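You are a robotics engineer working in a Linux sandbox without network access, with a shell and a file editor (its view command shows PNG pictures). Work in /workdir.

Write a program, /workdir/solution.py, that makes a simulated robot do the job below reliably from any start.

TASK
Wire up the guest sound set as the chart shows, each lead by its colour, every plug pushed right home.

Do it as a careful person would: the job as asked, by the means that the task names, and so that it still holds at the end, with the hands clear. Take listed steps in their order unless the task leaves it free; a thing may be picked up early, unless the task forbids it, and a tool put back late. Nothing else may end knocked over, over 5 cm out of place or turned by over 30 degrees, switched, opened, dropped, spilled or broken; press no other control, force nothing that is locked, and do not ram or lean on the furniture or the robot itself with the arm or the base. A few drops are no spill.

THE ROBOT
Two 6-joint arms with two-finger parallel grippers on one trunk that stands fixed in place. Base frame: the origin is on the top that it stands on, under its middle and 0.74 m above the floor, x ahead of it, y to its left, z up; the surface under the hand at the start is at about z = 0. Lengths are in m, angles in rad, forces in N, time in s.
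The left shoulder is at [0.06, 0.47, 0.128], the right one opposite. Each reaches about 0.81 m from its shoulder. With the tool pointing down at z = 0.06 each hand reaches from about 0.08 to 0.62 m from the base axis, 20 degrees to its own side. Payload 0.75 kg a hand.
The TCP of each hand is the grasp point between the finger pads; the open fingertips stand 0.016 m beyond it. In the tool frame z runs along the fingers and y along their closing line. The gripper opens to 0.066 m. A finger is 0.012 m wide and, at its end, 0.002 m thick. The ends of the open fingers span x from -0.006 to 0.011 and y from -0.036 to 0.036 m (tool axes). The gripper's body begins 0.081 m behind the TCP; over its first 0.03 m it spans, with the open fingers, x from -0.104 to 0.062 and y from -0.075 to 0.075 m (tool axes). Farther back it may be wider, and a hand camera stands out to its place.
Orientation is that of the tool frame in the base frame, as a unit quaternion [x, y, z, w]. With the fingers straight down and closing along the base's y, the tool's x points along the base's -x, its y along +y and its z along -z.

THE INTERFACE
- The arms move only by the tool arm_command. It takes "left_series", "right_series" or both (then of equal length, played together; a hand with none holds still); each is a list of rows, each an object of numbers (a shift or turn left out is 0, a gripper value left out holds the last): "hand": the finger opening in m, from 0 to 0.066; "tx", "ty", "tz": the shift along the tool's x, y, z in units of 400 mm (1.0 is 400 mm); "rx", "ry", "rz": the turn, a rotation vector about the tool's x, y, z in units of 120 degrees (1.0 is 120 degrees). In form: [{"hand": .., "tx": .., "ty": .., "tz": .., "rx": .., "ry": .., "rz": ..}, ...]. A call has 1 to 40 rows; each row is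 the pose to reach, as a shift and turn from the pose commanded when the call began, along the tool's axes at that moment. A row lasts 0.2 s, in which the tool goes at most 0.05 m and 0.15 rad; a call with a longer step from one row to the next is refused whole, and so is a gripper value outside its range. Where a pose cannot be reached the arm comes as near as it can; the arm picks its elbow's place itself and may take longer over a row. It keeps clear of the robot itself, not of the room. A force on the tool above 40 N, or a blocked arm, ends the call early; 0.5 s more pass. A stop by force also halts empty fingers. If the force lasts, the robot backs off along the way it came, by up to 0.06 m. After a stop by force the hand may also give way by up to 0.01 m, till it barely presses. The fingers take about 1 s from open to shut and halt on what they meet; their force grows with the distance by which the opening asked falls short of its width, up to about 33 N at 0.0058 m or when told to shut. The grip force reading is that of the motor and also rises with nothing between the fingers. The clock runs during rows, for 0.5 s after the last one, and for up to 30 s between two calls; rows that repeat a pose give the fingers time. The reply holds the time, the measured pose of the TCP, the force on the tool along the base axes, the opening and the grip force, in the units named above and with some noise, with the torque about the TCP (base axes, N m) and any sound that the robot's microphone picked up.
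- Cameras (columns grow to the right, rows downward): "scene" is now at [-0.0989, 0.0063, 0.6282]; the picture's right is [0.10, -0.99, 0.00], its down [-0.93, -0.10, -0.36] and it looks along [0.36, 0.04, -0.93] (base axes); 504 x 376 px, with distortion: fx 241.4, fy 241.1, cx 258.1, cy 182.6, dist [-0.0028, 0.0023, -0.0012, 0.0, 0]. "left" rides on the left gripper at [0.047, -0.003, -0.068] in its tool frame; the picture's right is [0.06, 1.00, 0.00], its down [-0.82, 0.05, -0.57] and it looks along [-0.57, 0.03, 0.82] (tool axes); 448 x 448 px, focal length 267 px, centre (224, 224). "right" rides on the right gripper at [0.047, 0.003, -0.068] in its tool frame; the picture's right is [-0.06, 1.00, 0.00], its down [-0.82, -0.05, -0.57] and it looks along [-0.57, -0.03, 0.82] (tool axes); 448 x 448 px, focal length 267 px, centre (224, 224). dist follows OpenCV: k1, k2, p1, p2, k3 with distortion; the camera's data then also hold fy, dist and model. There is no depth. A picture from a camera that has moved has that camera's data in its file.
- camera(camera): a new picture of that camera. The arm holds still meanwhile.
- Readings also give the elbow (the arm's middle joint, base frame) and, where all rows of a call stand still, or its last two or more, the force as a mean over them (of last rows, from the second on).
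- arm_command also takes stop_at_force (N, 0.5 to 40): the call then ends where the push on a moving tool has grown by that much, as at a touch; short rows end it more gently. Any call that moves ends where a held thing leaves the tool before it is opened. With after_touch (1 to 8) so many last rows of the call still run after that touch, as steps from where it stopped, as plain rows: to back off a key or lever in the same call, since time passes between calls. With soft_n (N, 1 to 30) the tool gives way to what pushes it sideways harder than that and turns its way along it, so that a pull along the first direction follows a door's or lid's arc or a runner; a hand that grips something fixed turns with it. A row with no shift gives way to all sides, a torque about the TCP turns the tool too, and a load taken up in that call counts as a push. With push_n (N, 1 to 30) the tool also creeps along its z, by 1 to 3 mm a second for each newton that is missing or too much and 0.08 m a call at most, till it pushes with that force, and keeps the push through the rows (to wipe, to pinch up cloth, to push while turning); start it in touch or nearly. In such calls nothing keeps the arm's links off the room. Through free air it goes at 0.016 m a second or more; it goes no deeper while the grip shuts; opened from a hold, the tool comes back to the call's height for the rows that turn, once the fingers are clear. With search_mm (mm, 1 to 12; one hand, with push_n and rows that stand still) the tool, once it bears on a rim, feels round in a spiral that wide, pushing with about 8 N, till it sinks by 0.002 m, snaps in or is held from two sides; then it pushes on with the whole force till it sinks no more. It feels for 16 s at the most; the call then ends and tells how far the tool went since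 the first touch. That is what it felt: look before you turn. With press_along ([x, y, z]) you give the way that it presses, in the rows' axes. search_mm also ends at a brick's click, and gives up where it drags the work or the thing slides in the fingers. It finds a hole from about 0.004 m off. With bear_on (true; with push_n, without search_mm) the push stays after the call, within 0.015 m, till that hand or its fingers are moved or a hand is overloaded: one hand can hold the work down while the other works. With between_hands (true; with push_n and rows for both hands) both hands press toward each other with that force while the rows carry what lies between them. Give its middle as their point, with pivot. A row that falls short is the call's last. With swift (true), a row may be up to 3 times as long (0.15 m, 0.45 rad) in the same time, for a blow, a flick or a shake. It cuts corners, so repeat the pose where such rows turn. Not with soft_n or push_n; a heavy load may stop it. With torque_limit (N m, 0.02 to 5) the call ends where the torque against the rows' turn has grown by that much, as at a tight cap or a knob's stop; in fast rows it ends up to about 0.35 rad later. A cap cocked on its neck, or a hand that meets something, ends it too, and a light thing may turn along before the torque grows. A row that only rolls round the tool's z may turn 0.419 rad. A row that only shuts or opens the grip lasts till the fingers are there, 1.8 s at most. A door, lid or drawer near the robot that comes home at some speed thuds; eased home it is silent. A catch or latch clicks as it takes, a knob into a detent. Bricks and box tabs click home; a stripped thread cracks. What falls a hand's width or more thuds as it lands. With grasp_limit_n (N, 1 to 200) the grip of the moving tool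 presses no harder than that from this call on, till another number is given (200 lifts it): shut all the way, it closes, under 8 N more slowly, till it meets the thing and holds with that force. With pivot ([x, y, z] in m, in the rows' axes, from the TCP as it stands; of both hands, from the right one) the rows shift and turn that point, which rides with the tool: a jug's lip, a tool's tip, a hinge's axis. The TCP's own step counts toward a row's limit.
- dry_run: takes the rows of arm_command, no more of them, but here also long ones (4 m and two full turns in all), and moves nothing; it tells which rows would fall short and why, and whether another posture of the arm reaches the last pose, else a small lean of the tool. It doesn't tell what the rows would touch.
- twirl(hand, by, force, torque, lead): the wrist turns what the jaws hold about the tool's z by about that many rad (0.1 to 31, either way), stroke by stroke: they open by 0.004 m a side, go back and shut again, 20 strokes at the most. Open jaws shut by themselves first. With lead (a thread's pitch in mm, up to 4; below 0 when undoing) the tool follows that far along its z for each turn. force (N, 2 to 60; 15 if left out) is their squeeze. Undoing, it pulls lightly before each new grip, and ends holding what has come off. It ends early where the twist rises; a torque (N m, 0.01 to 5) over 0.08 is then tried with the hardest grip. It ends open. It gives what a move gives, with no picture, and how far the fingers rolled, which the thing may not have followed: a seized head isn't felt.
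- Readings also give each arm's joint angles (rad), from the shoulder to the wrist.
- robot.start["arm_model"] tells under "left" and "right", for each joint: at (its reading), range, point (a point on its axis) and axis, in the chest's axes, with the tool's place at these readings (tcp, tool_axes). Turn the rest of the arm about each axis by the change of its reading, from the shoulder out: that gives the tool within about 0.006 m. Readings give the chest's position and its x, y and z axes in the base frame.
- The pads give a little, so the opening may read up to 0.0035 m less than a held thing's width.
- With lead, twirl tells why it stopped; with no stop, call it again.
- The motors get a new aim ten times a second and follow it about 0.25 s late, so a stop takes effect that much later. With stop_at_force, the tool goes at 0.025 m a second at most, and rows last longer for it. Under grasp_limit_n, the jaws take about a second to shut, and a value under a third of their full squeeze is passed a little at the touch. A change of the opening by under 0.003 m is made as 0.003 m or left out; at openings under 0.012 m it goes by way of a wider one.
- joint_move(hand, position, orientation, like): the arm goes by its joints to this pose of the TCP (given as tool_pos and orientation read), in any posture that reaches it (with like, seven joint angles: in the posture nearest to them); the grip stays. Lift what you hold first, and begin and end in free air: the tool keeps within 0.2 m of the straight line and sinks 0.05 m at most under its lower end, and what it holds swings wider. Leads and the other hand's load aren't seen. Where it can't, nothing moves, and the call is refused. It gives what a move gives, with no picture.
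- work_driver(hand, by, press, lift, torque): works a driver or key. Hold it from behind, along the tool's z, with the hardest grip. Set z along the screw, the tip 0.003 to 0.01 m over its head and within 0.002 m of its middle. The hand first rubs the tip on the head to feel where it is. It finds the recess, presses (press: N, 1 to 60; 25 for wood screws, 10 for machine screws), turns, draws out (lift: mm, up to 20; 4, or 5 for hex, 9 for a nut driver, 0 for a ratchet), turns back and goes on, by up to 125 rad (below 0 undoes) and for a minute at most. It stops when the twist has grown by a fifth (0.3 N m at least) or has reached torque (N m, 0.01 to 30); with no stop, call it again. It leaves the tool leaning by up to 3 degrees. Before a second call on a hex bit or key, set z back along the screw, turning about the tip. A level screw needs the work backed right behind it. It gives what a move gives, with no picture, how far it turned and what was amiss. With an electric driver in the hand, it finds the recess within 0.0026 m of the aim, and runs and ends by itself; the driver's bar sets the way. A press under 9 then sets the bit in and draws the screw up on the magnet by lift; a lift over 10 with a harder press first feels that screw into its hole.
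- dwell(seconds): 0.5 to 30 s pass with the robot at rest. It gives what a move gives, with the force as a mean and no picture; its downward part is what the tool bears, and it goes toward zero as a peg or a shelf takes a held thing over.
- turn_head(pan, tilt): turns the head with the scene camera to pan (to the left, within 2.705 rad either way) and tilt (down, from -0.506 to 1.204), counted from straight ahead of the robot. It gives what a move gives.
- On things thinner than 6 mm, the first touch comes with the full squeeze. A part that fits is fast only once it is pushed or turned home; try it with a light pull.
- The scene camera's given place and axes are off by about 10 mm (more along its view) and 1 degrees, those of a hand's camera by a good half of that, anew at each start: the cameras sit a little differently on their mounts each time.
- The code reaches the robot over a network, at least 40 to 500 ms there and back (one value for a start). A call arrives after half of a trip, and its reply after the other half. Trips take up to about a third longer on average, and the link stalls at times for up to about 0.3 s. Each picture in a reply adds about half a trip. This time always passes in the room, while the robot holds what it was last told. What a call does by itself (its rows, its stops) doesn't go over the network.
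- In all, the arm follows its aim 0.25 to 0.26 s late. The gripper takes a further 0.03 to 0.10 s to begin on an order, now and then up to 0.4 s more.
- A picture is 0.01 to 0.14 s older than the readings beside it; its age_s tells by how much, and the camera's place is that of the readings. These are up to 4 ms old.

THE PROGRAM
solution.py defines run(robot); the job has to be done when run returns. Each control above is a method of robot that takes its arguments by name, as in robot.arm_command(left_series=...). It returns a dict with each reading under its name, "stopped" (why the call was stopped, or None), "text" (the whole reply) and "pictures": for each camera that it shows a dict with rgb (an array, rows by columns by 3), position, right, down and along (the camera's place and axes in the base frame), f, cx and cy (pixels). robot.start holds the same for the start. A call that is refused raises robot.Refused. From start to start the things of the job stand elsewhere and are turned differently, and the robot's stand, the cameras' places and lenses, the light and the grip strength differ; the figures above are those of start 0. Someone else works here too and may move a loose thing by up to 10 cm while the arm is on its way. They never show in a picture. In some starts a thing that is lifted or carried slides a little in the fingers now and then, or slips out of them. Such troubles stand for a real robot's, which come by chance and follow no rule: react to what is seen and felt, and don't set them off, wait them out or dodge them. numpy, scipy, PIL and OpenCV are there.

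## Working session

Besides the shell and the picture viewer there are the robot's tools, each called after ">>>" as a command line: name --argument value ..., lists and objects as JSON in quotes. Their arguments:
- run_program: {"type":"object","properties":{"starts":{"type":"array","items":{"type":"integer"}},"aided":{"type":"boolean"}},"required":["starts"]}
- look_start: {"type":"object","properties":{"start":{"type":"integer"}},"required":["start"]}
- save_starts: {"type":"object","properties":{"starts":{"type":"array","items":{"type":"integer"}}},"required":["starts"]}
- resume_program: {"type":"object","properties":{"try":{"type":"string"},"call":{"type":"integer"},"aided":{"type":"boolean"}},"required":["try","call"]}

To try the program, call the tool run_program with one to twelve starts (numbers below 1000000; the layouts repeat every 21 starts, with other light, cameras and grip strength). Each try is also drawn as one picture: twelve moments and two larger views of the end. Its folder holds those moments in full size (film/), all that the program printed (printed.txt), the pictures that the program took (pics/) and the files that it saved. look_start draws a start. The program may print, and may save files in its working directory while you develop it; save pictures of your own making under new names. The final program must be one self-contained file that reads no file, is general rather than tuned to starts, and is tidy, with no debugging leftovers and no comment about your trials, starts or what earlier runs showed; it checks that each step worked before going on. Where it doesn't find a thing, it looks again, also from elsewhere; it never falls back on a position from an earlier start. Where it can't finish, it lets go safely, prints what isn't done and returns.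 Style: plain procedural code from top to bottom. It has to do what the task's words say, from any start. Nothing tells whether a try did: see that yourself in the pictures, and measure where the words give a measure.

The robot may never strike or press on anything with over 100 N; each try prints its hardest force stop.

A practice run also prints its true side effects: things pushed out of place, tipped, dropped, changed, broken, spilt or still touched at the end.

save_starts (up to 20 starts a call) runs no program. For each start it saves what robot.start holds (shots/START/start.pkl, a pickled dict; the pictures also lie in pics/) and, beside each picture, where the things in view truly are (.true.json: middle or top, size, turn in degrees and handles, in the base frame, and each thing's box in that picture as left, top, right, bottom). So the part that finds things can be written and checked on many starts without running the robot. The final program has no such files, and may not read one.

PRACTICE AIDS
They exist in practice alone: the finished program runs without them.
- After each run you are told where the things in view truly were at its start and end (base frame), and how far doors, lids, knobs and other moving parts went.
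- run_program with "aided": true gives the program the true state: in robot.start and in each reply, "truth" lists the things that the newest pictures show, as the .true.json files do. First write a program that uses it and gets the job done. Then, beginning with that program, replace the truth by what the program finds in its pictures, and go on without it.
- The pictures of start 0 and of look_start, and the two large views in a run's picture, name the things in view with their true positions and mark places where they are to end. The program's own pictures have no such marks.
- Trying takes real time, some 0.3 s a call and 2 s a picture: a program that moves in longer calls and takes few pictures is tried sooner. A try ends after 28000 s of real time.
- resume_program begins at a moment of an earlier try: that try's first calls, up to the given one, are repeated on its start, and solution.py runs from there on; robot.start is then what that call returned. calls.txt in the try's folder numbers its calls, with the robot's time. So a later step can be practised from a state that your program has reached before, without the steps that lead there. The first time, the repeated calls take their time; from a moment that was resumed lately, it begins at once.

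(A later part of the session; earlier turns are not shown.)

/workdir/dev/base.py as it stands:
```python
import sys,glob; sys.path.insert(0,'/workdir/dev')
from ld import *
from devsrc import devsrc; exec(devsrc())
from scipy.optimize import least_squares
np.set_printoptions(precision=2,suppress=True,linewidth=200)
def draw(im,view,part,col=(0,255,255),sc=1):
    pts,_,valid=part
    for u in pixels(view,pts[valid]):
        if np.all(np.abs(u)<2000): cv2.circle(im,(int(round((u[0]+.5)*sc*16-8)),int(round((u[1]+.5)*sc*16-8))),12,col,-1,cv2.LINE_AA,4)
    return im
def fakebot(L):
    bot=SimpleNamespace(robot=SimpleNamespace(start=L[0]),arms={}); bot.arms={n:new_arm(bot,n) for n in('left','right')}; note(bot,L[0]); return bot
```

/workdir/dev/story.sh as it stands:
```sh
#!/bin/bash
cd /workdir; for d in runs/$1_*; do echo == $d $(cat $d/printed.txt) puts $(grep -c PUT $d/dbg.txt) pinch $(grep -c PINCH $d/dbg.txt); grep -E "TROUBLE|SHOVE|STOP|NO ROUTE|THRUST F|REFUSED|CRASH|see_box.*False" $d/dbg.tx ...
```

>>> run_program --starts '[940001,940002,940003,940004,940005,940006,940007,940008,940009,940010,940011,940012]'

```text
start 940001: the program ran to its end; ended at 641 s after 472 calls; force stops 0; side effects: none; picture: runs/053_start940001/film.png
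truly, at the start (base frame, m): yellow lead middle [0.23, 0.246, 0.003]; yellow plug middle [0.144, 0.127, 0.006], turned 151.0 degrees; yellow plug middle [0.179, 0.114, 0.006], turned 149.0 degrees; red lead middle [0.262, 0.192, 0.004]; red plug middle [0.234, 0.04, 0.007], turned 179.0 degrees; red plug middle [0.276, 0.043, 0.007], turned 174.0 degrees; blue lead middle [0.261, -0.299, 0.003]; blue plug middle [0.226, -0.156, 0.007], turned 15.0 degrees; blue plug middle [0.267, -0.145, 0.007], turned 15.0 degrees; purple lead middle [0.082, -0.225, 0.003]; purple plug middle [0.126, -0.09, 0.006], turned -26.0 degrees; purple plug middle [0.163, -0.109, 0.006], turned -26.0 degrees; mic preamp middle [0.359, 0.2, 0.037], turned -78.0 degrees; audio interface middle [0.38, 0.01, 0.039], turned -90.0 degrees; jingle player middle [0.378, 0.335, 0.032], turned -93.0 degrees; headphone amp middle [0.374, -0.179, 0.037], turned -90.0 degrees
truly, at the end (base frame, m): yellow lead middle [0.265, 0.239, 0.018]; yellow plug middle [0.318, 0.095, 0.03], turned -91.0 degrees; yellow plug middle [0.318, 0.334, 0.03], turned -90.0 degrees; red lead middle [0.249, 0.172, 0.015]; red plug middle [0.326, 0.04, 0.03], turned -90.0 degrees; red plug middle [0.326, 0.205, 0.03], turned -90.0 degrees; blue lead middle [0.182, -0.092, 0.012]; blue plug middle [0.326, -0.02, 0.03], turned -90.0 degrees; blue plug middle [0.326, -0.18, 0.03], turned -90.0 degrees; purple lead middle [0.193, -0.209, 0.013]; purple plug middle [0.315, -0.076, 0.029], turned -90.0 degrees; purple plug middle [0.315, -0.343, 0.03], turned -93.0 degrees; field recorder middle [0.381, -0.344, 0.031], turned -90.0 degrees; jingle player middle [0.381, 0.334, 0.032], turned -90.0 degrees; mic preamp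 middle [0.381, 0.205, 0.037], turned -90.0 degrees; headphone amp middle [0.381, -0.18, 0.037], turned -90.0 degrees

start 940002: the program ran to its end; ended at 593 s after 455 calls; force stops 0; side effects: none; picture: runs/053_start940002/film.png
truly, at the start (base frame, m): yellow lead middle [0.189, 0.186, 0.003]; yellow plug middle [0.116, 0.069, 0.006], turned 144.0 degrees; yellow plug middle [0.149, 0.044, 0.006], turned 144.0 degrees; red lead middle [0.261, 0.361, 0.003]; red plug middle [0.237, 0.211, 0.007], turned 179.0 degrees; red plug middle [0.279, 0.21, 0.007], turned 179.0 degrees; blue lead middle [0.237, -0.149, 0.003]; blue plug middle [0.227, 0.002, 0.007], turned -4.0 degrees; blue plug middle [0.269, -0.001, 0.007], turned -4.0 degrees; purple lead middle [0.085, -0.179, 0.003]; purple plug middle [0.132, -0.046, 0.006], turned -28.0 degrees; purple plug middle [0.169, -0.066, 0.006], turned -28.0 degrees; mic preamp middle [0.358, 0.292, 0.037], turned -83.0 degrees; field recorder middle [0.366, -0.235, 0.031], turned -98.0 degrees; jingle player middle [0.366, 0.423, 0.032], turned -87.0 degrees; audio interface middle [0.359, 0.101, 0.039], turned -92.0 degrees
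truly, at the end (base frame, m): yellow lead middle [0.19, 0.297, 0.014]; yellow plug middle [0.318, 0.185, 0.03], turned -90.0 degrees; yellow plug middle [0.318, 0.424, 0.03], turned -90.0 degrees; red lead middle [0.182, 0.216, 0.012]; red plug middle [0.326, 0.13, 0.03], turned -90.0 degrees; red plug middle [0.326, 0.294, 0.03], turned -90.0 degrees; blue lead middle [0.181, -0.01, 0.013]; blue plug middle [0.326, 0.07, 0.03], turned -90.0 degrees; blue plug middle [0.325, -0.092, 0.03], turned -90.0 degrees; purple lead middle [0.192, -0.113, 0.013]; purple plug middle [0.315, 0.015, 0.03], turned -90.0 degrees; purple plug middle [0.315, -0.239, 0.03], turned -90.0 degrees; jingle player middle [0.381, 0.424, 0.032], turned -90.0 degrees; mic preamp middle [0.381, 0.294, 0.037], turned -90.0 degrees; field recorder middle [0.381, -0.239, 0.031], turned -90.0 degrees; audio interface middle [0.381, 0.1, 0.039], turned -90.0 degrees

start 940003: the program ran to its end; ended at 828 s after 550 calls; force stops 0; side effects: none; picture: runs/053_start940003/film.png
truly, at the start (base frame, m): yellow lead middle [0.225, 0.295, 0.003]; yellow plug middle [0.145, 0.176, 0.006], turned 155.0 degrees; yellow plug middle [0.183, 0.158, 0.006], turned 155.0 degrees; red lead middle [0.288, 0.298, 0.035]; red plug middle [0.233, 0.164, 0.007], turned 171.0 degrees; red plug middle [0.275, 0.158, 0.007], turned 171.0 degrees; blue lead middle [0.17, -0.26, 0.003]; blue plug middle [0.238, -0.124, 0.007], turned -35.0 degrees; blue plug middle [0.273, -0.148, 0.007], turned -35.0 degrees; purple lead middle [0.084, -0.223, 0.003]; purple plug middle [0.103, -0.083, 0.006], turned -16.0 degrees; purple plug middle [0.143, -0.094, 0.006], turned -16.0 degrees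; mic preamp middle [0.367, 0.203, 0.037], turned -95.0 degrees; headphone amp middle [0.368, -0.179, 0.037], turned -91.0 degrees; audio interface middle [0.38, 0.01, 0.039], turned -90.0 degrees; jingle player middle [0.343, 0.333, 0.032], turned -84.0 degrees
truly, at the end (base frame, m): yellow lead middle [0.205, 0.215, 0.017]; yellow plug middle [0.318, 0.095, 0.03], turned 90.0 degrees; yellow plug middle [0.317, 0.333, 0.03], turned 90.0 degrees; red lead middle [0.198, 0.166, 0.017]; red plug middle [0.326, 0.04, 0.03], turned -90.0 degrees; red plug middle [0.326, 0.202, 0.03], turned -90.0 degrees; blue lead middle [0.19, -0.122, 0.014]; blue plug middle [0.326, -0.02, 0.03], turned -90.0 degrees; blue plug middle [0.326, -0.181, 0.03], turned -90.0 degrees; purple lead middle [0.19, -0.188, 0.013]; purple plug middle [0.316, -0.075, 0.03], turned -90.0 degrees; purple plug middle [0.316, -0.315, 0.03], turned -90.0 degrees; jingle player middle [0.38, 0.333, 0.032], turned -90.0 degrees; field recorder middle [0.381, -0.315, 0.031], turned -90.0 degrees; mic preamp middle [0.381, 0.201, 0.037], turned -90.0 degrees; headphone amp middle [0.381, -0.181, 0.037], turned -89.0 degrees

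start 940004: the program ran to its end; ended at 621 s after 484 calls; force stops 0; side effects: none; picture: runs/053_start940004/film.png
truly, at the start (base frame, m): yellow lead middle [0.225, 0.239, 0.003]; yellow plug middle [0.256, 0.098, 0.006], turned -159.0 degrees; yellow plug middle [0.295, 0.113, 0.006], turned -159.0 degrees; red lead middle [0.349, 0.284, 0.003]; red plug middle [0.361, 0.135, 0.007], turned -173.0 degrees; red plug middle [0.403, 0.14, 0.007], turned -173.0 degrees; blue lead middle [0.319, -0.12, 0.003]; blue plug middle [0.331, 0.032, 0.007], turned -13.0 degrees; blue plug middle [0.372, 0.022, 0.007], turned -12.0 degrees; purple lead middle [0.237, -0.194, 0.003]; purple plug middle [0.232, -0.052, 0.006], turned -6.0 degrees; purple plug middle [0.273, -0.057, 0.006], turned -6.0 degrees; headphone amp middle [0.469, -0.127, 0.037], turned -81.0 degrees; audio interface middle [0.48, 0.06, 0.039], turned -90.0 degrees; field recorder middle [0.471, -0.261, 0.031], turned -90.0 degrees; mic preamp middle [0.448, 0.25, 0.037], turned -99.0 degrees
truly, at the end (base frame, m): yellow lead middle [0.289, 0.265, 0.014]; yellow plug middle [0.418, 0.145, 0.03], turned -90.0 degrees; yellow plug middle [0.418, 0.382, 0.03], turned -90.0 degrees; red lead middle [0.282, 0.157, 0.014]; red plug middle [0.426, 0.09, 0.03], turned -90.0 degrees; red plug middle [0.426, 0.247, 0.03], turned -90.0 degrees; blue lead middle [0.281, -0.045, 0.013]; blue plug middle [0.426, 0.03, 0.03], turned -90.0 degrees; blue plug middle [0.426, -0.124, 0.03], turned -90.0 degrees; purple lead middle [0.289, -0.144, 0.013]; purple plug middle [0.415, -0.025, 0.03], turned -90.0 degrees; purple plug middle [0.415, -0.261, 0.03], turned -90.0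 degrees; jingle player middle [0.481, 0.382, 0.032], turned -90.0 degrees; field recorder middle [0.481, -0.261, 0.031], turned -90.0 degrees; mic preamp middle [0.481, 0.247, 0.037], turned -90.0 degrees; headphone amp middle [0.481, -0.124, 0.037], turned -90.0 degrees

start 940005: the program ran to its end; ended at 647 s after 439 calls; force stops 0; side effects: none; picture: runs/053_start940005/film.png
truly, at the start (base frame, m): yellow lead middle [0.091, 0.228, 0.003]; yellow plug middle [0.088, 0.083, 0.006], turned -173.0 degrees; yellow plug middle [0.13, 0.089, 0.006], turned -173.0 degrees; red lead middle [0.233, 0.299, 0.003]; red plug middle [0.223, 0.147, 0.007], turned -176.0 degrees; red plug middle [0.265, 0.15, 0.007], turned -176.0 degrees; blue lead middle [0.189, -0.112, 0.003]; blue plug middle [0.175, 0.03, 0.007], turned -13.0 degrees; blue plug middle [0.22, 0.043, 0.007], turned -4.0 degrees; purple lead middle [0.077, -0.186, 0.003]; purple plug middle [0.133, -0.051, 0.006], turned -28.0 degrees; purple plug middle [0.178, -0.092, 0.006], turned -31.0 degrees; headphone amp middle [0.372, -0.141, 0.037], turned -99.0 degrees; audio interface middle [0.38, 0.06, 0.039], turned -90.0 degrees; wiring chart middle [0.543, 0.049, 0.139], turned -89.0 degrees; mic preamp middle [0.356, 0.259, 0.037], turned -85.0 degrees
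truly, at the end (base frame, m): yellow lead middle [0.191, 0.271, 0.014]; yellow plug middle [0.318, 0.145, 0.03], turned -90.0 degrees; yellow plug middle [0.318, 0.395, 0.03], turned -90.0 degrees; red lead middle [0.182, 0.177, 0.012]; red plug middle [0.326, 0.09, 0.03], turned -90.0 degrees; red plug middle [0.326, 0.26, 0.03], turned -90.0 degrees; blue lead middle [0.182, -0.058, 0.013]; blue plug middle [0.326, 0.03, 0.03], turned -90.0 degrees; blue plug middle [0.326, -0.145, 0.03], turned -90.0 degrees; purple lead middle [0.19, -0.147, 0.012]; purple plug middle [0.315, -0.025, 0.03], turned -90.0 degrees; purple plug middle [0.316, -0.265, 0.03], turned -90.0 degrees; jingle player middle [0.381, 0.395, 0.032], turned -90.0 degrees; field recorder middle [0.381, -0.265, 0.031], turned -90.0 degrees; mic preamp middle [0.381, 0.26, 0.037], turned -90.0 degrees; headphone amp middle [0.381, -0.145, 0.037], turned -90.0 degrees

start 940006: the program ran to its end; ended at 670 s after 470 calls; force stops 0; side effects: none; picture: runs/053_start940006/film.png
truly, at the start (base frame, m): yellow lead middle [0.099, 0.192, 0.003]; yellow plug middle [0.097, 0.048, 0.006], turned -172.0 degrees; yellow plug middle [0.139, 0.054, 0.006], turned -172.0 degrees; red lead middle [0.219, 0.257, 0.003]; red plug middle [0.219, 0.106, 0.007], turned -172.0 degrees; red plug middle [0.26, 0.112, 0.007], turned -172.0 degrees; blue lead middle [0.297, -0.187, 0.041]; blue plug middle [0.254, -0.061, 0.007], turned -5.0 degrees; blue plug middle [0.297, -0.064, 0.007], turned -5.0 degrees; purple lead middle [0.211, -0.165, 0.003]; purple plug middle [0.131, -0.049, 0.006], turned 26.0 degrees; purple plug middle [0.169, -0.03, 0.006], turned 26.0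 degrees; headphone amp middle [0.34, -0.186, 0.037], turned -99.0 degrees; mic preamp middle [0.37, 0.199, 0.037], turned -90.0 degrees; audio interface middle [0.38, 0.01, 0.039], turned -90.0 degrees; wiring chart middle [0.536, -0.045, 0.139], turned -91.0 degrees
truly, at the end (base frame, m): yellow lead middle [0.189, 0.209, 0.012]; yellow plug middle [0.318, 0.095, 0.03], turned -90.0 degrees; yellow plug middle [0.317, 0.335, 0.03], turned -89.0 degrees; red lead middle [0.19, 0.141, 0.014]; red plug middle [0.326, 0.04, 0.03], turned -90.0 degrees; red plug middle [0.326, 0.198, 0.03], turned -90.0 degrees; blue lead middle [0.203, -0.147, 0.022]; blue plug middle [0.326, -0.02, 0.03], turned -90.0 degrees; blue plug middle [0.326, -0.189, 0.03], turned -90.0 degrees; purple lead middle [0.193, -0.207, 0.012]; purple plug middle [0.315, -0.075, 0.03], turned -90.0 degrees; purple plug middle [0.315, -0.335, 0.03], turned -90.0 degrees; field recorder middle [0.381, -0.335, 0.031], turned -90.0 degrees; jingle player middle [0.381, 0.336, 0.032], turned -90.0 degrees; headphone amp middle [0.381, -0.189, 0.037], turned -90.0 degrees; mic preamp middle [0.381, 0.198, 0.037], turned -90.0 degrees

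start 940007: the program ran to its end; ended at 672 s after 494 calls; force stops 0; side effects: none; picture: runs/053_start940007/film.png
truly, at the start (base frame, m): yellow lead middle [0.256, 0.185, 0.003]; yellow plug middle [0.226, 0.042, 0.006], turned 177.0 degrees; yellow plug middle [0.268, 0.042, 0.006], turned 177.0 degrees; red lead middle [0.29, 0.29, 0.004]; red plug middle [0.265, 0.141, 0.007], turned 176.0 degrees; red plug middle [0.307, 0.139, 0.007], turned 177.0 degrees; blue lead middle [0.312, -0.188, 0.003]; blue plug middle [0.254, -0.049, 0.007], turned 16.0 degrees; blue plug middle [0.294, -0.036, 0.007], turned 17.0 degrees; purple lead middle [0.188, -0.185, 0.003]; purple plug middle [0.149, -0.049, 0.006], turned 7.0 degrees; purple plug middle [0.191, -0.044, 0.006], turned 8.0 degrees; headphone amp middle [0.425, -0.185, 0.037], turned -93.0 degrees; mic preamp middle [0.43, 0.205, 0.037], turned -90.0 degrees; audio interface middle [0.401, 0.015, 0.039], turned -80.0 degrees; field recorder middle [0.409, -0.318, 0.031], turned -93.0 degrees
truly, at the end (base frame, m): yellow lead middle [0.241, 0.22, 0.014]; yellow plug middle [0.368, 0.105, 0.03], turned -90.0 degrees; yellow plug middle [0.368, 0.336, 0.03], turned -90.0 degrees; red lead middle [0.251, 0.18, 0.012]; red plug middle [0.376, 0.05, 0.03], turned -90.0 degrees; red plug middle [0.376, 0.205, 0.03], turned -90.0 degrees; blue lead middle [0.242, -0.119, 0.014]; blue plug middle [0.376, -0.01, 0.03], turned -90.0 degrees; blue plug middle [0.376, -0.186, 0.03], turned -90.0 degrees; purple lead middle [0.242, -0.185, 0.013]; purple plug middle [0.365, -0.065, 0.03], turned -90.0 degrees; purple plug middle [0.365, -0.319, 0.03], turned -91.0 degrees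; jingle player middle [0.431, 0.336, 0.032], turned -90.0 degrees; field recorder middle [0.431, -0.319, 0.031], turned -90.0 degrees; mic preamp middle [0.431, 0.205, 0.037], turned -90.0 degrees; headphone amp middle [0.431, -0.186, 0.037], turned -90.0 degrees

start 940008: the program ran to its end; ended at 904 s after 607 calls; force stops 0; side effects: none; picture: runs/053_start940008/film.png
truly, at the start (base frame, m): yellow lead middle [0.228, 0.192, 0.003]; yellow plug middle [0.199, 0.064, 0.006], turned 154.0 degrees; yellow plug middle [0.236, 0.046, 0.006], turned 154.0 degrees; red lead middle [0.256, 0.329, 0.003]; red plug middle [0.253, 0.182, 0.007], turned 178.0 degrees; red plug middle [0.295, 0.181, 0.007], turned 178.0 degrees; blue lead middle [0.232, -0.186, 0.003]; blue plug middle [0.217, -0.035, 0.007], turned -2.0 degrees; blue plug middle [0.259, -0.037, 0.007], turned -2.0 degrees; purple lead middle [0.144, -0.119, 0.003]; purple plug middle [0.108, 0.018, 0.006], turned 6.0 degrees; purple plug middle [0.15, 0.022, 0.006], turned 6.0 degrees; jingle player middle [0.38, 0.435, 0.032], turned -90.0 degrees; mic preamp middle [0.355, 0.309, 0.037], turned -81.0 degrees; field recorder middle [0.361, -0.2, 0.031], turned -91.0 degrees; audio interface middle [0.38, 0.11, 0.039], turned -90.0 degrees
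truly, at the end (base frame, m): yellow lead middle [0.2, 0.296, 0.021]; yellow plug middle [0.318, 0.435, 0.03], turned -89.0 degrees; yellow plug middle [0.318, 0.195, 0.03], turned -90.0 degrees; red lead middle [0.188, 0.24, 0.016]; red plug middle [0.326, 0.14, 0.03], turned -90.0 degrees; red plug middle [0.326, 0.311, 0.03], turned -90.0 degrees; blue lead middle [0.181, 0.001, 0.013]; blue plug middle [0.326, 0.08, 0.03], turned -90.0 degrees; blue plug middle [0.326, -0.078, 0.03], turned -90.0 degrees; purple lead middle [0.188, -0.089, 0.012]; purple plug middle [0.315, 0.025, 0.03], turned -90.0 degrees; purple plug middle [0.315, -0.199, 0.03], turned -90.0 degrees; jingle player middle [0.381, 0.435, 0.032], turned -90.0 degrees; mic preamp middle [0.381, 0.311, 0.037], turned -90.0 degrees; field recorder middle [0.381, -0.199, 0.031], turned -90.0 degrees; audio interface middle [0.381, 0.11, 0.039], turned -90.0 degrees

start 940009: the program ran to its end; ended at 775 s after 441 calls; force stops 0; side effects: none; picture: runs/053_start940009/film.png
truly, at the start (base frame, m): yellow lead middle [0.142, 0.188, 0.003]; yellow plug middle [0.189, 0.052, 0.006], turned -152.0 degrees; yellow plug middle [0.226, 0.071, 0.006], turned -152.0 degrees; red lead middle [0.345, 0.276, 0.003]; red plug middle [0.325, 0.126, 0.007], turned -180.0 degrees; red plug middle [0.367, 0.126, 0.007], turned -180.0 degrees; blue lead middle [0.314, -0.194, 0.003]; blue plug middle [0.352, -0.047, 0.007], turned -22.0 degrees; blue plug middle [0.391, -0.063, 0.007], turned -22.0 degrees; purple lead middle [0.192, -0.251, 0.003]; purple plug middle [0.232, -0.115, 0.006], turned -25.0 degrees; purple plug middle [0.27, -0.133, 0.006], turned -25.0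 degrees; headphone amp middle [0.467, -0.172, 0.037], turned -90.0 degrees; mic preamp middle [0.464, 0.209, 0.037], turned -84.0 degrees; audio interface middle [0.48, 0.01, 0.039], turned -90.0 degrees; field recorder middle [0.458, -0.311, 0.031], turned -106.0 degrees
truly, at the end (base frame, m): yellow lead middle [0.292, 0.225, 0.014]; yellow plug middle [0.418, 0.095, 0.03], turned -90.0 degrees; yellow plug middle [0.418, 0.354, 0.03], turned -90.0 degrees; red lead middle [0.282, 0.126, 0.012]; red plug middle [0.426, 0.04, 0.03], turned -90.0 degrees; red plug middle [0.426, 0.21, 0.03], turned -90.0 degrees; blue lead middle [0.281, -0.096, 0.013]; blue plug middle [0.426, -0.02, 0.03], turned -90.0 degrees; blue plug middle [0.426, -0.172, 0.03], turned -90.0 degrees; purple lead middle [0.291, -0.198, 0.013]; purple plug middle [0.416, -0.075, 0.03], turned -90.0 degrees; purple plug middle [0.415, -0.321, 0.03], turned -92.0 degrees; jingle player middle [0.481, 0.354, 0.032], turned -90.0 degrees; field recorder middle [0.481, -0.322, 0.031], turned -90.0 degrees; mic preamp middle [0.481, 0.21, 0.037], turned -90.0 degrees; headphone amp middle [0.481, -0.172, 0.037], turned -90.0 degrees

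start 940010: the program ran to its end; ended at 630 s after 462 calls; force stops 0; side effects: none; picture: runs/053_start940010/film.png
truly, at the start (base frame, m): yellow lead middle [0.18, 0.202, 0.003]; yellow plug middle [0.174, 0.058, 0.006], turned -174.0 degrees; yellow plug middle [0.216, 0.063, 0.006], turned -174.0 degrees; red lead middle [0.309, 0.282, 0.003]; red plug middle [0.263, 0.137, 0.007], turned 171.0 degrees; red plug middle [0.304, 0.13, 0.007], turned 171.0 degrees; blue lead middle [0.308, -0.255, 0.003]; blue plug middle [0.271, -0.117, 0.007], turned 22.0 degrees; blue plug middle [0.31, -0.101, 0.007], turned 22.0 degrees; purple lead middle [0.162, -0.183, 0.003]; purple plug middle [0.152, -0.042, 0.006], turned -4.0 degrees; purple plug middle [0.194, -0.045, 0.006], turned -4.0 degrees; headphone amp middle [0.423, -0.184, 0.037], turned -87.0 degrees; audio interface middle [0.424, 0.003, 0.039], turned -92.0 degrees; mic preamp middle [0.402, 0.198, 0.037], turned -85.0 degrees; field recorder middle [0.383, -0.314, 0.031], turned -95.0 degrees
truly, at the end (base frame, m): yellow lead middle [0.242, 0.208, 0.012]; yellow plug middle [0.368, 0.087, 0.03], turned -90.0 degrees; yellow plug middle [0.368, 0.341, 0.03], turned -90.0 degrees; red lead middle [0.241, 0.137, 0.014]; red plug middle [0.376, 0.032, 0.03], turned -90.0 degrees; red plug middle [0.376, 0.199, 0.03], turned -90.0 degrees; blue lead middle [0.241, -0.121, 0.014]; blue plug middle [0.376, -0.028, 0.03], turned -90.0 degrees; blue plug middle [0.376, -0.183, 0.03], turned -90.0 degrees; purple lead middle [0.239, -0.191, 0.013]; purple plug middle [0.365, -0.084, 0.03], turned -89.0 degrees; purple plug middle [0.366, -0.316, 0.03], turned -90.0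 degrees; jingle player middle [0.431, 0.342, 0.032], turned -90.0 degrees; field recorder middle [0.431, -0.316, 0.031], turned -90.0 degrees; mic preamp middle [0.431, 0.199, 0.037], turned -90.0 degrees; headphone amp middle [0.431, -0.183, 0.037], turned -90.0 degrees

start 940011: the program ran to its end; ended at 677 s after 446 calls; force stops 0; side effects: none; picture: runs/053_start940011/film.png
truly, at the start (base frame, m): yellow lead middle [0.204, 0.333, 0.003]; yellow plug middle [0.177, 0.191, 0.006], turned 178.0 degrees; yellow plug middle [0.219, 0.19, 0.006], turned 175.0 degrees; red lead middle [0.249, 0.237, 0.004]; red plug middle [0.275, 0.088, 0.007], turned -163.0 degrees; red plug middle [0.314, 0.101, 0.007], turned -157.0 degrees; blue lead middle [0.29, -0.211, 0.003]; blue plug middle [0.291, -0.059, 0.007], turned -8.0 degrees; blue plug middle [0.333, -0.065, 0.007], turned -8.0 degrees; purple lead middle [0.124, -0.144, 0.003]; purple plug middle [0.139, -0.003, 0.006], turned -15.0 degrees; purple plug middle [0.179, -0.014, 0.006], turned -14.0 degrees; headphone amp middle [0.428, -0.134, 0.037], turned -92.0 degrees; audio interface middle [0.418, 0.06, 0.039], turned -90.0 degrees; field recorder middle [0.402, -0.277, 0.031], turned -98.0 degrees; mic preamp middle [0.386, 0.25, 0.037], turned -97.0 degrees
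truly, at the end (base frame, m): yellow lead middle [0.245, 0.269, 0.014]; yellow plug middle [0.368, 0.145, 0.03], turned -90.0 degrees; yellow plug middle [0.368, 0.41, 0.03], turned -90.0 degrees; red lead middle [0.25, 0.221, 0.013]; red plug middle [0.376, 0.09, 0.03], turned -90.0 degrees; red plug middle [0.375, 0.249, 0.03], turned -91.0 degrees; blue lead middle [0.232, -0.056, 0.012]; blue plug middle [0.376, 0.03, 0.03], turned -90.0 degrees; blue plug middle [0.376, -0.135, 0.03], turned -90.0 degrees; purple lead middle [0.242, -0.153, 0.014]; purple plug middle [0.365, -0.025, 0.03], turned -90.0 degrees; purple plug middle [0.365, -0.28, 0.03], turned -90.0 degrees; jingle player middle [0.431, 0.41, 0.032], turned -90.0 degrees; field recorder middle [0.431, -0.28, 0.031], turned -90.0 degrees; mic preamp middle [0.43, 0.249, 0.037], turned -90.0 degrees; headphone amp middle [0.431, -0.135, 0.037], turned -90.0 degrees

start 940012: the program ran to its end; ended at 639 s after 466 calls; force stops 0; side effects: none; picture: runs/053_start940012/film.png
truly, at the start (base frame, m): yellow lead middle [0.128, 0.184, 0.003]; yellow plug middle [0.078, 0.049, 0.006], turned 168.0 degrees; yellow plug middle [0.119, 0.04, 0.006], turned 168.0 degrees; red lead middle [0.231, 0.249, 0.003]; red plug middle [0.223, 0.098, 0.007], turned -175.0 degrees; red plug middle [0.265, 0.101, 0.007], turned -175.0 degrees; blue lead middle [0.241, -0.229, 0.003]; blue plug middle [0.209, -0.08, 0.007], turned 4.0 degrees; blue plug middle [0.251, -0.077, 0.007], turned 4.0 degrees; purple lead middle [0.108, -0.174, 0.003]; purple plug middle [0.128, -0.034, 0.006], turned -16.0 degrees; purple plug middle [0.168, -0.046, 0.006], turned -16.0 degrees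; mic preamp middle [0.38, 0.205, 0.037], turned -90.0 degrees; headphone amp middle [0.356, -0.185, 0.037], turned -92.0 degrees; audio interface middle [0.348, 0.017, 0.039], turned -87.0 degrees; wiring chart middle [0.538, -0.003, 0.139], turned -90.0 degrees
truly, at the end (base frame, m): yellow lead middle [0.188, 0.218, 0.014]; yellow plug middle [0.318, 0.1, 0.03], turned -90.0 degrees; yellow plug middle [0.318, 0.334, 0.03], turned -90.0 degrees; red lead middle [0.181, 0.127, 0.012]; red plug middle [0.326, 0.045, 0.03], turned -90.0 degrees; red plug middle [0.326, 0.205, 0.03], turned -90.0 degrees; blue lead middle [0.191, -0.121, 0.014]; blue plug middle [0.326, -0.015, 0.03], turned -90.0 degrees; blue plug middle [0.326, -0.185, 0.03], turned -90.0 degrees; purple lead middle [0.19, -0.185, 0.013]; purple plug middle [0.316, -0.07, 0.03], turned -90.0 degrees; purple plug middle [0.315, -0.315, 0.03], turned -90.0 degrees; jingle player middle [0.381, 0.334, 0.032], turned -90.0 degrees; field recorder middle [0.381, -0.315, 0.031], turned -90.0 degrees; mic preamp middle [0.381, 0.205, 0.037], turned -90.0 degrees; headphone amp middle [0.381, -0.185, 0.037], turned -90.0 degrees
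```

```bash
cd /workdir; dev/story.sh 053; cp src/../solution.py /tmp/dev053.py; cat src/[0-9]*.py > solution.py; python3 -m py_compile solution.py; python3 dev/lint.py; cp solution.py final_053.py; rm -rf __pycache__
```

```text
== runs/053_start940001 puts 0 pinch 0
[295] see_box field recorder False ((37, 55), (0, 3), (0, 0)) 2.6 [ 324.4 -331.3   -4.4]
[297] SHOVE
[299] see_box field recorder False ((21, 22), (3, 3), (0, 0)) 1.8 [ 329.2 -338.3   -1.1]
[314]   THRUST False
== runs/053_start940002 puts 0 pinch 0
[389] STOP stopped in row 2 (right hand): the arm was blocked; the commanded pose is now the measured one
== runs/053_start940003 puts 5 pinch 0
[106] TROUBLE in watch a cord hangs on the yellow plug's pin
[108] STOP stopped in row 2 (left hand): the force on the tool changed by as much as was asked; the commanded pose now li
[142] TROUBLE in watch a cord hangs on the yellow plug's pin
[245] TROUBLE in grab the red plug is not in the fingers
== runs/053_start940004 puts 1 pinch 1
[297] TROUBLE in steer the purple plug has slid in the fingers
== runs/053_start940005 puts 0 pinch 0
== runs/053_start940006 puts 1 pinch 0
== runs/053_start940007 puts 1 pinch 0
[359]   THRUST False
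[360] see_box headphone amp False ((18, 27), (0, 2), (0, 0)) 0.8 [ 372.9 -179.3    1.3]
[364] SHOVE
== runs/053_start940008 puts 1 pinch 0
[14] see_box jingle player False ((18, 75), (7, 28), (0, 12)) 2.3 [305.4 492.4 -50.2]
[16] see_box jingle player False ((18, 74), (0, 28), (5, 12)) 2.8 [305.4 492.4 -50.2]
[21] see_box jingle player False ((21, 65), (10, 28), (0, 12)) 3.6 [303.7 493.4 -49.9]
[23] see_box jingle player False ((32, 80), (0, 28), (0, 12)) 3.7 [303.7 493.4 -49.9]
[23] TROUBLE in survey the jingle player is not to be found
[40] see_box jingle player False ((17, 80), (5, 28), (0, 12)) 2.4 [305.1 491.5 -49.5]
[42] see_box jingle player False ((19, 72), (0, 28), (5, 12)) 3.0 [305.1 491.5 -49.5]
[47] see_box jingle player False ((28, 66), (1, 28), (0, 12)) 3.4 [303.3 493.5 -50.1]
[49] see_box jingle player False ((30, 80), (5, 28), (0, 12)) 2.5 [303.3 493.5 -50.1]
[49] TROUBLE in survey the jingle player is not to be found
[67] see_box jingle player False ((18, 70), (9, 28), (0, 12)) 2.0 [305.2 491.5 -49.3]
[69] see_box jingle player False ((19, 68), (0, 28), (4, 12)) 2.3 [305.2 491.5 -49.3]
[74] see_box jingle player False ((19, 64), (9, 28), (0, 12)) 3.5 [303.4 493.2 -49.9]
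[76] see_box jingle player False ((23, 69), (0, 28), (5, 12)) 2.8 [303.4 493.2 -49.9]
[76] TROUBLE in survey the jingle player is not to be found
[82] see_box jingle player False ((31, 73), (0, 28), (0, 12)) 3.3 [303.4 493.2 -49.9]
[84] see_box jingle player False ((19, 67), (0, 28), (4, 12)) 2.0 [303.4 493.2 -49.9]
[89] see_box jingle player False ((20, 66), (0, 28), (7, 12)) 2.8 [303.7 493.9 -50.3]
[91] see_box jingle player False ((22, 80), (0, 28), (0, 12)) 3.0 [303.7 493.9 -50.3]
[91] TROUBLE in survey the jingle player is not to be found
[95] see_box jingle player False ((26, 68), (0, 28), (0, 12)) 3.6 [303.7 493.9 -50.3]
[97] see_box jingle player False ((19, 68), (0, 28), (4, 12)) 1.7 [303.7 493.9 -50.3]
[102] see_box jingle player False ((18, 69), (0, 28), (5, 12)) 3.4 [303.7 494.3 -50.2]
[104] see_box jingle player False ((33, 80), (0, 28), (0, 12)) 3.6 [303.7 494.3 -50.2]
[104] TROUBLE in survey the jingle player is not to be found
[108] see_box jingle player False ((18, 62), (9, 28), (0, 12)) 2.1 [303.7 494.3 -50.2]
[110] see_box jingle player False ((20, 70), (0, 28), (4, 12)) 1.6 [303.7 494.3 -50.2]
[115] see_box jingle player False ((22, 70), (5, 28), (0, 12)) 4.5 [303.3 492.9 -49.7]
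[117] see_box jingle player False ((36, 80), (0, 28), (0, 12)) 3.4 [303.3 492.9 -49.7]
[117] TROUBLE in survey the jingle player is not to be found
[486]   THRUST False
[487] see_box audio interface False ((13, 18), (2, 2), (0, 0)) 0.2 [329.1 112.6   0.4]
[500]   THRUST False
[501] see_box audio interface False ((14, 18), (2, 2), (0, 0)) 0.4 [328.9 112.5   0.3]
[516] see_box jingle player False ((19, 80), (4, 28), (0, 12)) 1.4 [303.3 492.9 -49.7]
[518] see_box jingle player False ((16, 54), (0, 28), (4, 12)) 2.1 [303.3 492.9 -49.7]
[546] NO ROUTE
== runs/053_start940009 puts 0 pinch 0
[293] see_box field recorder False ((46, 66), (0, 3), (0, 0)) 2.9 [ 425.  -311.1   -1. ]
== runs/053_start940010 puts 0 pinch 0
[341]   THRUST False
== runs/053_start940011 puts 0 pinch 0
== runs/053_start940012 puts 1 pinch 0
unused top ['run']
attrs never read {None}
lines 1607 longest 128 over130 0
```

```bash
cd /workdir; cat dev/show.py; cat dev/replay.py | head -60; ls runs/053_start940008/pics | head -40; grep -n scene runs/053_start940008/calls.txt | head -40; sed -n 1,30p runs/053_start940008/dbg.txt | cut -c1-170
```

```text
# usage: show.py run cols scale [crop x0 y0 x1 y1 (upright)] -- indices/tags
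exec(open('/workdir/dev/base.py').read())
run,cols,sc=sys.argv[1],int(sys.argv[2]),float(sys.argv[3]); rest=sys.argv[4:]; crop=None
if rest and rest[0]=='crop': crop=list(map(int,rest[1:5])); rest=rest[5:]
L=[r for r in load(run) if r.get('pictures') and r['call']=='camera']
if not rest: print([(r['n'],r.get('tag','')) for r in L]); sys.exit()
want=[]
for a in rest:
    if '-' in a and a.replace('-','').isdigit(): lo,hi=map(int,a.split('-')); want+=[r for r in L if lo<=r['n']<=hi]
    elif a.isdigit(): want+=[r for r in L if r['n']==int(a)]
    else: want+=[r for r in L if r.get('tag','').startswith(a)]
ims=[]
for r in want:
    (cam,c),=r['pictures'].items(); v=make_view(c); im=cv2.resize(np.clip(255*(bgr(c)/255)**.8,0,255).astype('u1'),None,fx=sc,fy=sc,interpolation=cv2.INTER_CUBIC if sc>1 else cv2.INTER_AREA)
    V=r.get('view',{})
    if 'report' in V:
        for p,col in zip(V['report'][4],[(0,255,255),(0,0,255),(0,255,0)]): draw(im,v,p,col,sc)
    if 'plug_report' in V: draw(im,v,V['plug_report'][4][0],(255,255,0),sc)
    if cam!='scene':
        im=up(im)
        if crop: im=im[int(crop[1]*sc):int(crop[3]*sc),int(crop[0]*sc):int(crop[2]*sc)].copy()
    ims.append(label(im,'%d %s'%(r['n'],r.get('tag',''))))
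sheet(ims,cols)
# replay.py run call... : feeds a run's log to the program that made it and saves the bot's state as it stood after these calls
import sys,os,copy,pickle; sys.path.insert(0,'/workdir/dev')
from ld import load
run=sys.argv[1]; want=set(map(int,sys.argv[2:])); L=load(run); os.makedirs('/tmp/rp',exist_ok=True); os.chdir('/tmp/rp')
G={}; exec(open(f'/workdir/runs/{run}/solution.py').read(),G)
nb=G['new_bot']; B=[]
G['new_bot']=lambda r:(B.append(nb(r)),B[0])[1]; G['dump']=lambda:0
class R:
    Refused=Exception; start=L[0]; n=0
    def __getattr__(s,name):
        def f(**k):
            if s.n in want:
                b=B[0]; r=b.robot; b.robot=None; pickle.dump(b,open(f'/workdir/runs/{run}/bot{s.n}.pkl','wb')); b.robot=r
            if s.n>=max(want): os._exit(0)
            s.n+=1; assert L[s.n]['call']==name,(s.n,name); return L[s.n]
        return f
G['run'](R())
000_left.json
000_left.png
000_right.json
000_right.png
000_scene.json
000_scene.png
005_scene.json
005_scene.png
007_scene.json
007_scene.png
009_left.json
009_left.png
012_left.json
012_left.png
014_left.json
014_left.png
017_left.json
017_left.png
019_left.json
019_left.png
023_scene.json
023_scene.png
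026_left.json
026_left.png
028_left.json
028_left.png
037_scene.json
037_scene.png
039_scene.json
039_scene.png
041_left.json
041_left.png
044_left.json
044_left.png
046_left.json
046_left.png
049_left.json
049_left.png
051_left.json
051_left.png
[6]  lines [(-70, 0.14), (-3, 0.27), (-74, 0.34), (-1, 0.4), (113, 0.3), (66, 0.36), (101, 0.25), (67, 0.26)]
[6] CHART [('yellow', 'jingl', 'OUT', 'l'), ('red', 'mic p', 'OUT', 'l'), ('red', 'audio', 'MIC', 'l'), ('yellow', 'audio', 'AUX', 'l'), ('purple', 'field', 'USB', 'r'), 
[10] see_box mic preamp True ((71, 74), (28, 28), (12, 12)) 0.6 [303.5 303.4  10.6]
[12] see_box audio interface True ((48, 60), (56, 56), (24, 24)) 0.8 [327.5 112.5   0.9]
[14] see_box jingle player False ((18, 75), (7, 28), (0, 12)) 2.3 [305.4 492.4 -50.2]
[16] see_box jingle player False ((18, 74), (0, 28), (5, 12)) 2.8 [305.4 492.4 -50.2]
[21] see_box jingle player False ((21, 65), (10, 28), (0, 12)) 3.6 [303.7 493.4 -49.9]
[23] see_box jingle player False ((32, 80), (0, 28), (0, 12)) 3.7 [303.7 493.4 -49.9]
[23] TROUBLE in survey the jingle player is not to be found
[23] RECOVER the jingle player is not to be found
[25] RECOVER the jingle player is not to be found
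[32]  lines [(-69, 0.14), (-3, 0.28), (-74, 0.35), (0, 0.4), (113, 0.31), (66, 0.35), (100, 0.25), (67, 0.26)]
[32] CHART [('yellow', 'jingl', 'OUT', 'l'), ('red', 'mic p', 'OUT', 'l'), ('red', 'audio', 'MIC', 'l'), ('yellow', 'audio', 'AUX', 'l'), ('purple', 'field', 'USB', 'r'),
[36] see_box mic preamp True ((66, 70), (28, 28), (12, 12)) 0.5 [302.6 303.5  10. ]
[38] see_box audio interface True ((45, 60), (56, 56), (24, 24)) 0.5 [327.  112.5   0.9]
[40] see_box jingle player False ((17, 80), (5, 28), (0, 12)) 2.4 [305.1 491.5 -49.5]
[42] see_box jingle player False ((19, 72), (0, 28), (5, 12)) 3.0 [305.1 491.5 -49.5]
[47] see_box jingle player False ((28, 66), (1, 28), (0, 12)) 3.4 [303.3 493.5 -50.1]
[49] see_box jingle player False ((30, 80), (5, 28), (0, 12)) 2.5 [303.3 493.5 -50.1]
[49] TROUBLE in survey the jingle player is not to be found
[49] RECOVER the jingle player is not to be found
[51] RECOVER the jingle player is not to be found
[59]  lines [(-71, 0.13), (-2, 0.28), (-75, 0.35), (0, 0.4), (114, 0.3), (65, 0.36), (101, 0.25), (66, 0.26)]
[59] CHART [('yellow', 'jingl', 'OUT', 'l'), ('red', 'mic p', 'OUT', 'l'), ('red', 'audio', 'MIC', 'l'), ('yellow', 'audio', 'AUX', 'l'), ('purple', 'field', 'USB', 'r'),
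[63] see_box mic preamp True ((70, 74), (28, 28), (12, 12)) 0.6 [303.2 303.3   9.6]
[65] see_box audio interface True ((52, 63), (56, 56), (24, 24)) 0.6 [327.3 112.7   0.8]
[67] see_box jingle player False ((18, 70), (9, 28), (0, 12)) 2.0 [305.2 491.5 -49.3]
[69] see_box jingle player False ((19, 68), (0, 28), (4, 12)) 2.3 [305.2 491.5 -49.3]
[74] see_box jingle player False ((19, 64), (9, 28), (0, 12)) 3.5 [303.4 493.2 -49.9]
[76] see_box jingle player False ((23, 69), (0, 28), (5, 12)) 2.8 [303.4 493.2 -49.9]
```

```bash
cd /workdir; grep -E "^\[(38[0-9]|39[0-9])\]" runs/053_start940002/dbg.txt | cut -c1-220; sed -n 385,393p runs/053_start940002/calls.txt | cut -c1-200; echo; grep -E "^\[(9[0-9]|10[0-9]|11[0-2]|13[0-9]|14[0-9])\]" runs/053_start940003/dbg.txt | cut -c1-200
```

```text
[380]     push 3 tip [12.7 -0.2  0.6] pad [-0.3  0.7] rot [7.9 0.1 0.1] F [-6.1 -6.7  2.4]
[381]     push 6 tip [12.6 -0.4  0.8] pad [-0.7  0.9] rot [7.7 0.2 0.3] F [-12.7 -12.8   1.1]
[382]     push 9 tip [11.9  0.3  0.3] pad [0.  0.5] rot [7.6 0.2 0.3] F [-16.2 -14.3   1.4]
[383]     push 13 tip [15.4  0.4 -0.6] pad [ 0.3 -1. ] rot [ 7.9 -0.5  0.1] F [-14.1  -3.3  -1.6]
[384]     push 12 tip [15.4  0.4 -1.2] pad [ 0.  -1.6] rot [ 7.5 -0.5  0.4] F [-17.3 -13.3  -0.9]
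[385]     push 15 tip [20.8  0.2 -1. ] pad [-0.1 -1.7] rot [ 7.7 -0.9  0.4] F [-18.1  -9.1  -3.9]
[386]     push 11 tip [20.6  0.7 -1.3] pad [ 0.2 -1.8] rot [ 7.5 -0.6  0.6] F [-17.6  -9.7  -0.4]
[387]     push 14 tip [21.1  0.9 -1.1] pad [ 0.5 -1.7] rot [ 7.6 -0.7  0.5] F [-15.9  -1.4   0.3]
[388]     push 17 tip [22.9  0.6 -1.3] pad [ 0.3 -2.1] rot [ 7.7 -0.9  0.5] F [-18.9  -1.6   1.7]
[389] STOP stopped in row 2 (right hand): the arm was blocked; the commanded pose is now the measured one
[389] HEARD snap
[389]     push 18 tip [34.  -0.4 -0.7] pad [-0.5 -2.2] rot [ 7.9 -1.8  0.3] F [ 6.  11.2  1.5]
[390]     back [ 6.3 10.3  1.1] [-2.  0. -2.  0.  2.  0.]
[390]   relaxed [ 6.3 10.3  1.1] [-2.  0. -2.  0.  2.  0.] [314.6  69.8  41. ]
[390]   THRUST True
[394] see_box audio interface True ((45, 57), (48, 48), (6, 6)) 1.0 [328.9 101.7  -0.1]
[394] INSPECT blue audio interface True out -0.4 (64, 64) [] []
[394] CONNECT purple audio interface
[396] see_box audio interface True ((56, 68), (50, 50), (16, 16)) 0.3 [328.8 101.7  -0.1]
[396] INSPECT purple audio interface False out 4.5 (0, 48) [] []
[398] see_box field recorder True ((50, 55), (3, 3), (0, 0)) 0.6 [ 328.1 -238.2    0.5]
385 486.3 s arm_command
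386 487.3 s arm_command
387 488.3 s arm_command
388 489.3 s arm_command
389 490.5 s arm_command
390 491.9 s arm_command
391 492.9 s arm_command
392 494.0 s arm_command
393 495.9 s arm_command

[90]  find [('1.24', '[140.3 165.1   5.9] h-112 p0'), ('1.23', '[177.8 147.1   5.9] h-112 p0'), ('0.74', '[197.9 204.    5.9] h75 p0'), ('0.71', '[160.4 222.    5.9] h75 p0')]
[90]   lying [138.2 164.9   6. ] h-115 p0 (35, 35)
[90]   lying [176.  145.8   2.9] h-115 p-1 (65, 65)
[90] SEEK yellow jingle player [176.  145.8   2.9] h-115 p-1
[90]  find [('0.57', '[301.1 352.9   6.9] h67 p0')]
[90]   grasp firm st -19 gap 26 tilt 15 lean 0 floor 0.3 turn 0 cords 0
[92]   lying [176.7 148.    5. ] h-115 p2 (66, 66)
[92]   grasp firm st -19 gap 26 tilt 15 lean 0 floor 0.3 turn 0 cords 0
[94]   lying [177.1 148.3   5.7] h-115 p2 (66, 66)
[96]   settled [ 1.   0.7 -0.3] [2.6 0.1 9.1]
[97]   closed st -19.0 dep 4.6 tilt 13.5 yaw -0.0 roll 0.0 gap 10.6
[99]   HELD st -17.1 dep 5.4 tilt 14.1 yaw -0.4 roll -0.0 gap 10.6 True
[102]   watch tip [-25.4   0.4   0.6] [-0.1 -0.3 -0.4] st -17.1 dep 5.3 tilt 14.2 yaw -0.5 roll 0.0 gap 10.6 (33, 36) ((10, 11), (18, 18), (12, 12)) F [ 0.1 -2.2  2.6]
[104]   watch tip [-13.6   0.6  -0.2] [-0.3  0.1 -0.1] st -17.0 dep 5.5 tilt 14.7 yaw -0.3 roll -0.0 gap 10.6 (34, 35) ((7, 10), (14, 14), (12, 12)) F [-3.5  1.7 -0.7]
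[106] TROUBLE in watch a cord hangs on the yellow plug's pin
[106] RECOVER a cord hangs on the yellow plug's pin
[108] STOP stopped in row 2 (left hand): the force on the tool changed by as much as was asked; the commanded pose now li
[110] PUT DOWN [149.6 273.    9.7]
[110] CONNECT yellow jingle player
[112] see_box jingle player True ((57, 67), (28, 28), (12, 12)) 1.5 [326.8 332.1   0.1]
[112] INSPECT yellow jingle player False out 8.7 (0, 65) [] []
[131]   lying [195.5 206.5   4.2] h-26 p2 (66, 66)
[133]   settled [-0.6 -1.4  0.9] [-3.1  0.7 12. ]
[134]   closed st -17.8 dep 3.5 tilt 13.4 yaw -0.0 roll 0.0 gap 10.6
[136]   HELD st -17.5 dep 5.0 tilt 15.0 yaw -0.3 roll 0.0 gap 10.6 True
[138]   watch tip [-26.    2.   -2.5] [ 0.5  0.2 -0. ] st -17.5 dep 5.0 tilt 14.9 yaw -0.4 roll 0.0 gap 10.6 (35, 35) ((10, 11), (17, 17), (12, 12)) F [0.5 0.3 3. ]
[140]   watch tip [-13.4  -1.3   1.1] [ 0.2 -0.3  0.2] st -17.5 dep 5.0 tilt 14.7 yaw -0.3 roll 0.0 gap 10.6 (35, 35) ((2, 10), (14, 14), (12, 12)) F [-3.6  1.7 -1.4]
[142] TROUBLE in watch a cord hangs on the yellow plug's pin
[142] RECOVER a cord hangs on the yellow plug's pin
[146] PUT DOWN [250.8 302.9   7.7]
[146] CONNECT yellow jingle player
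[148] see_box jingle player True ((59, 68), (28, 28), (12, 12)) 1.4 [326.9 332.   -0.1]
[148] INSPECT yellow jingle player False out 3.4 (2, 67) [] []
```

```bash
cd /workdir; python3 dev/show.py 053_start940003 3 2 crop 130 100 330 330 102 104 106 138 140 142; cp view/m.png view/a.png; python3 dev/show.py 053_start940008 1 2.5 4; cp view/m.png view/b.png; grep -n "camera" runs/053_start940008/calls.txt | head -3
```

```text
4:4 6.2 s camera
6:6 9.6 s camera
8:8 13.1 s camera
```

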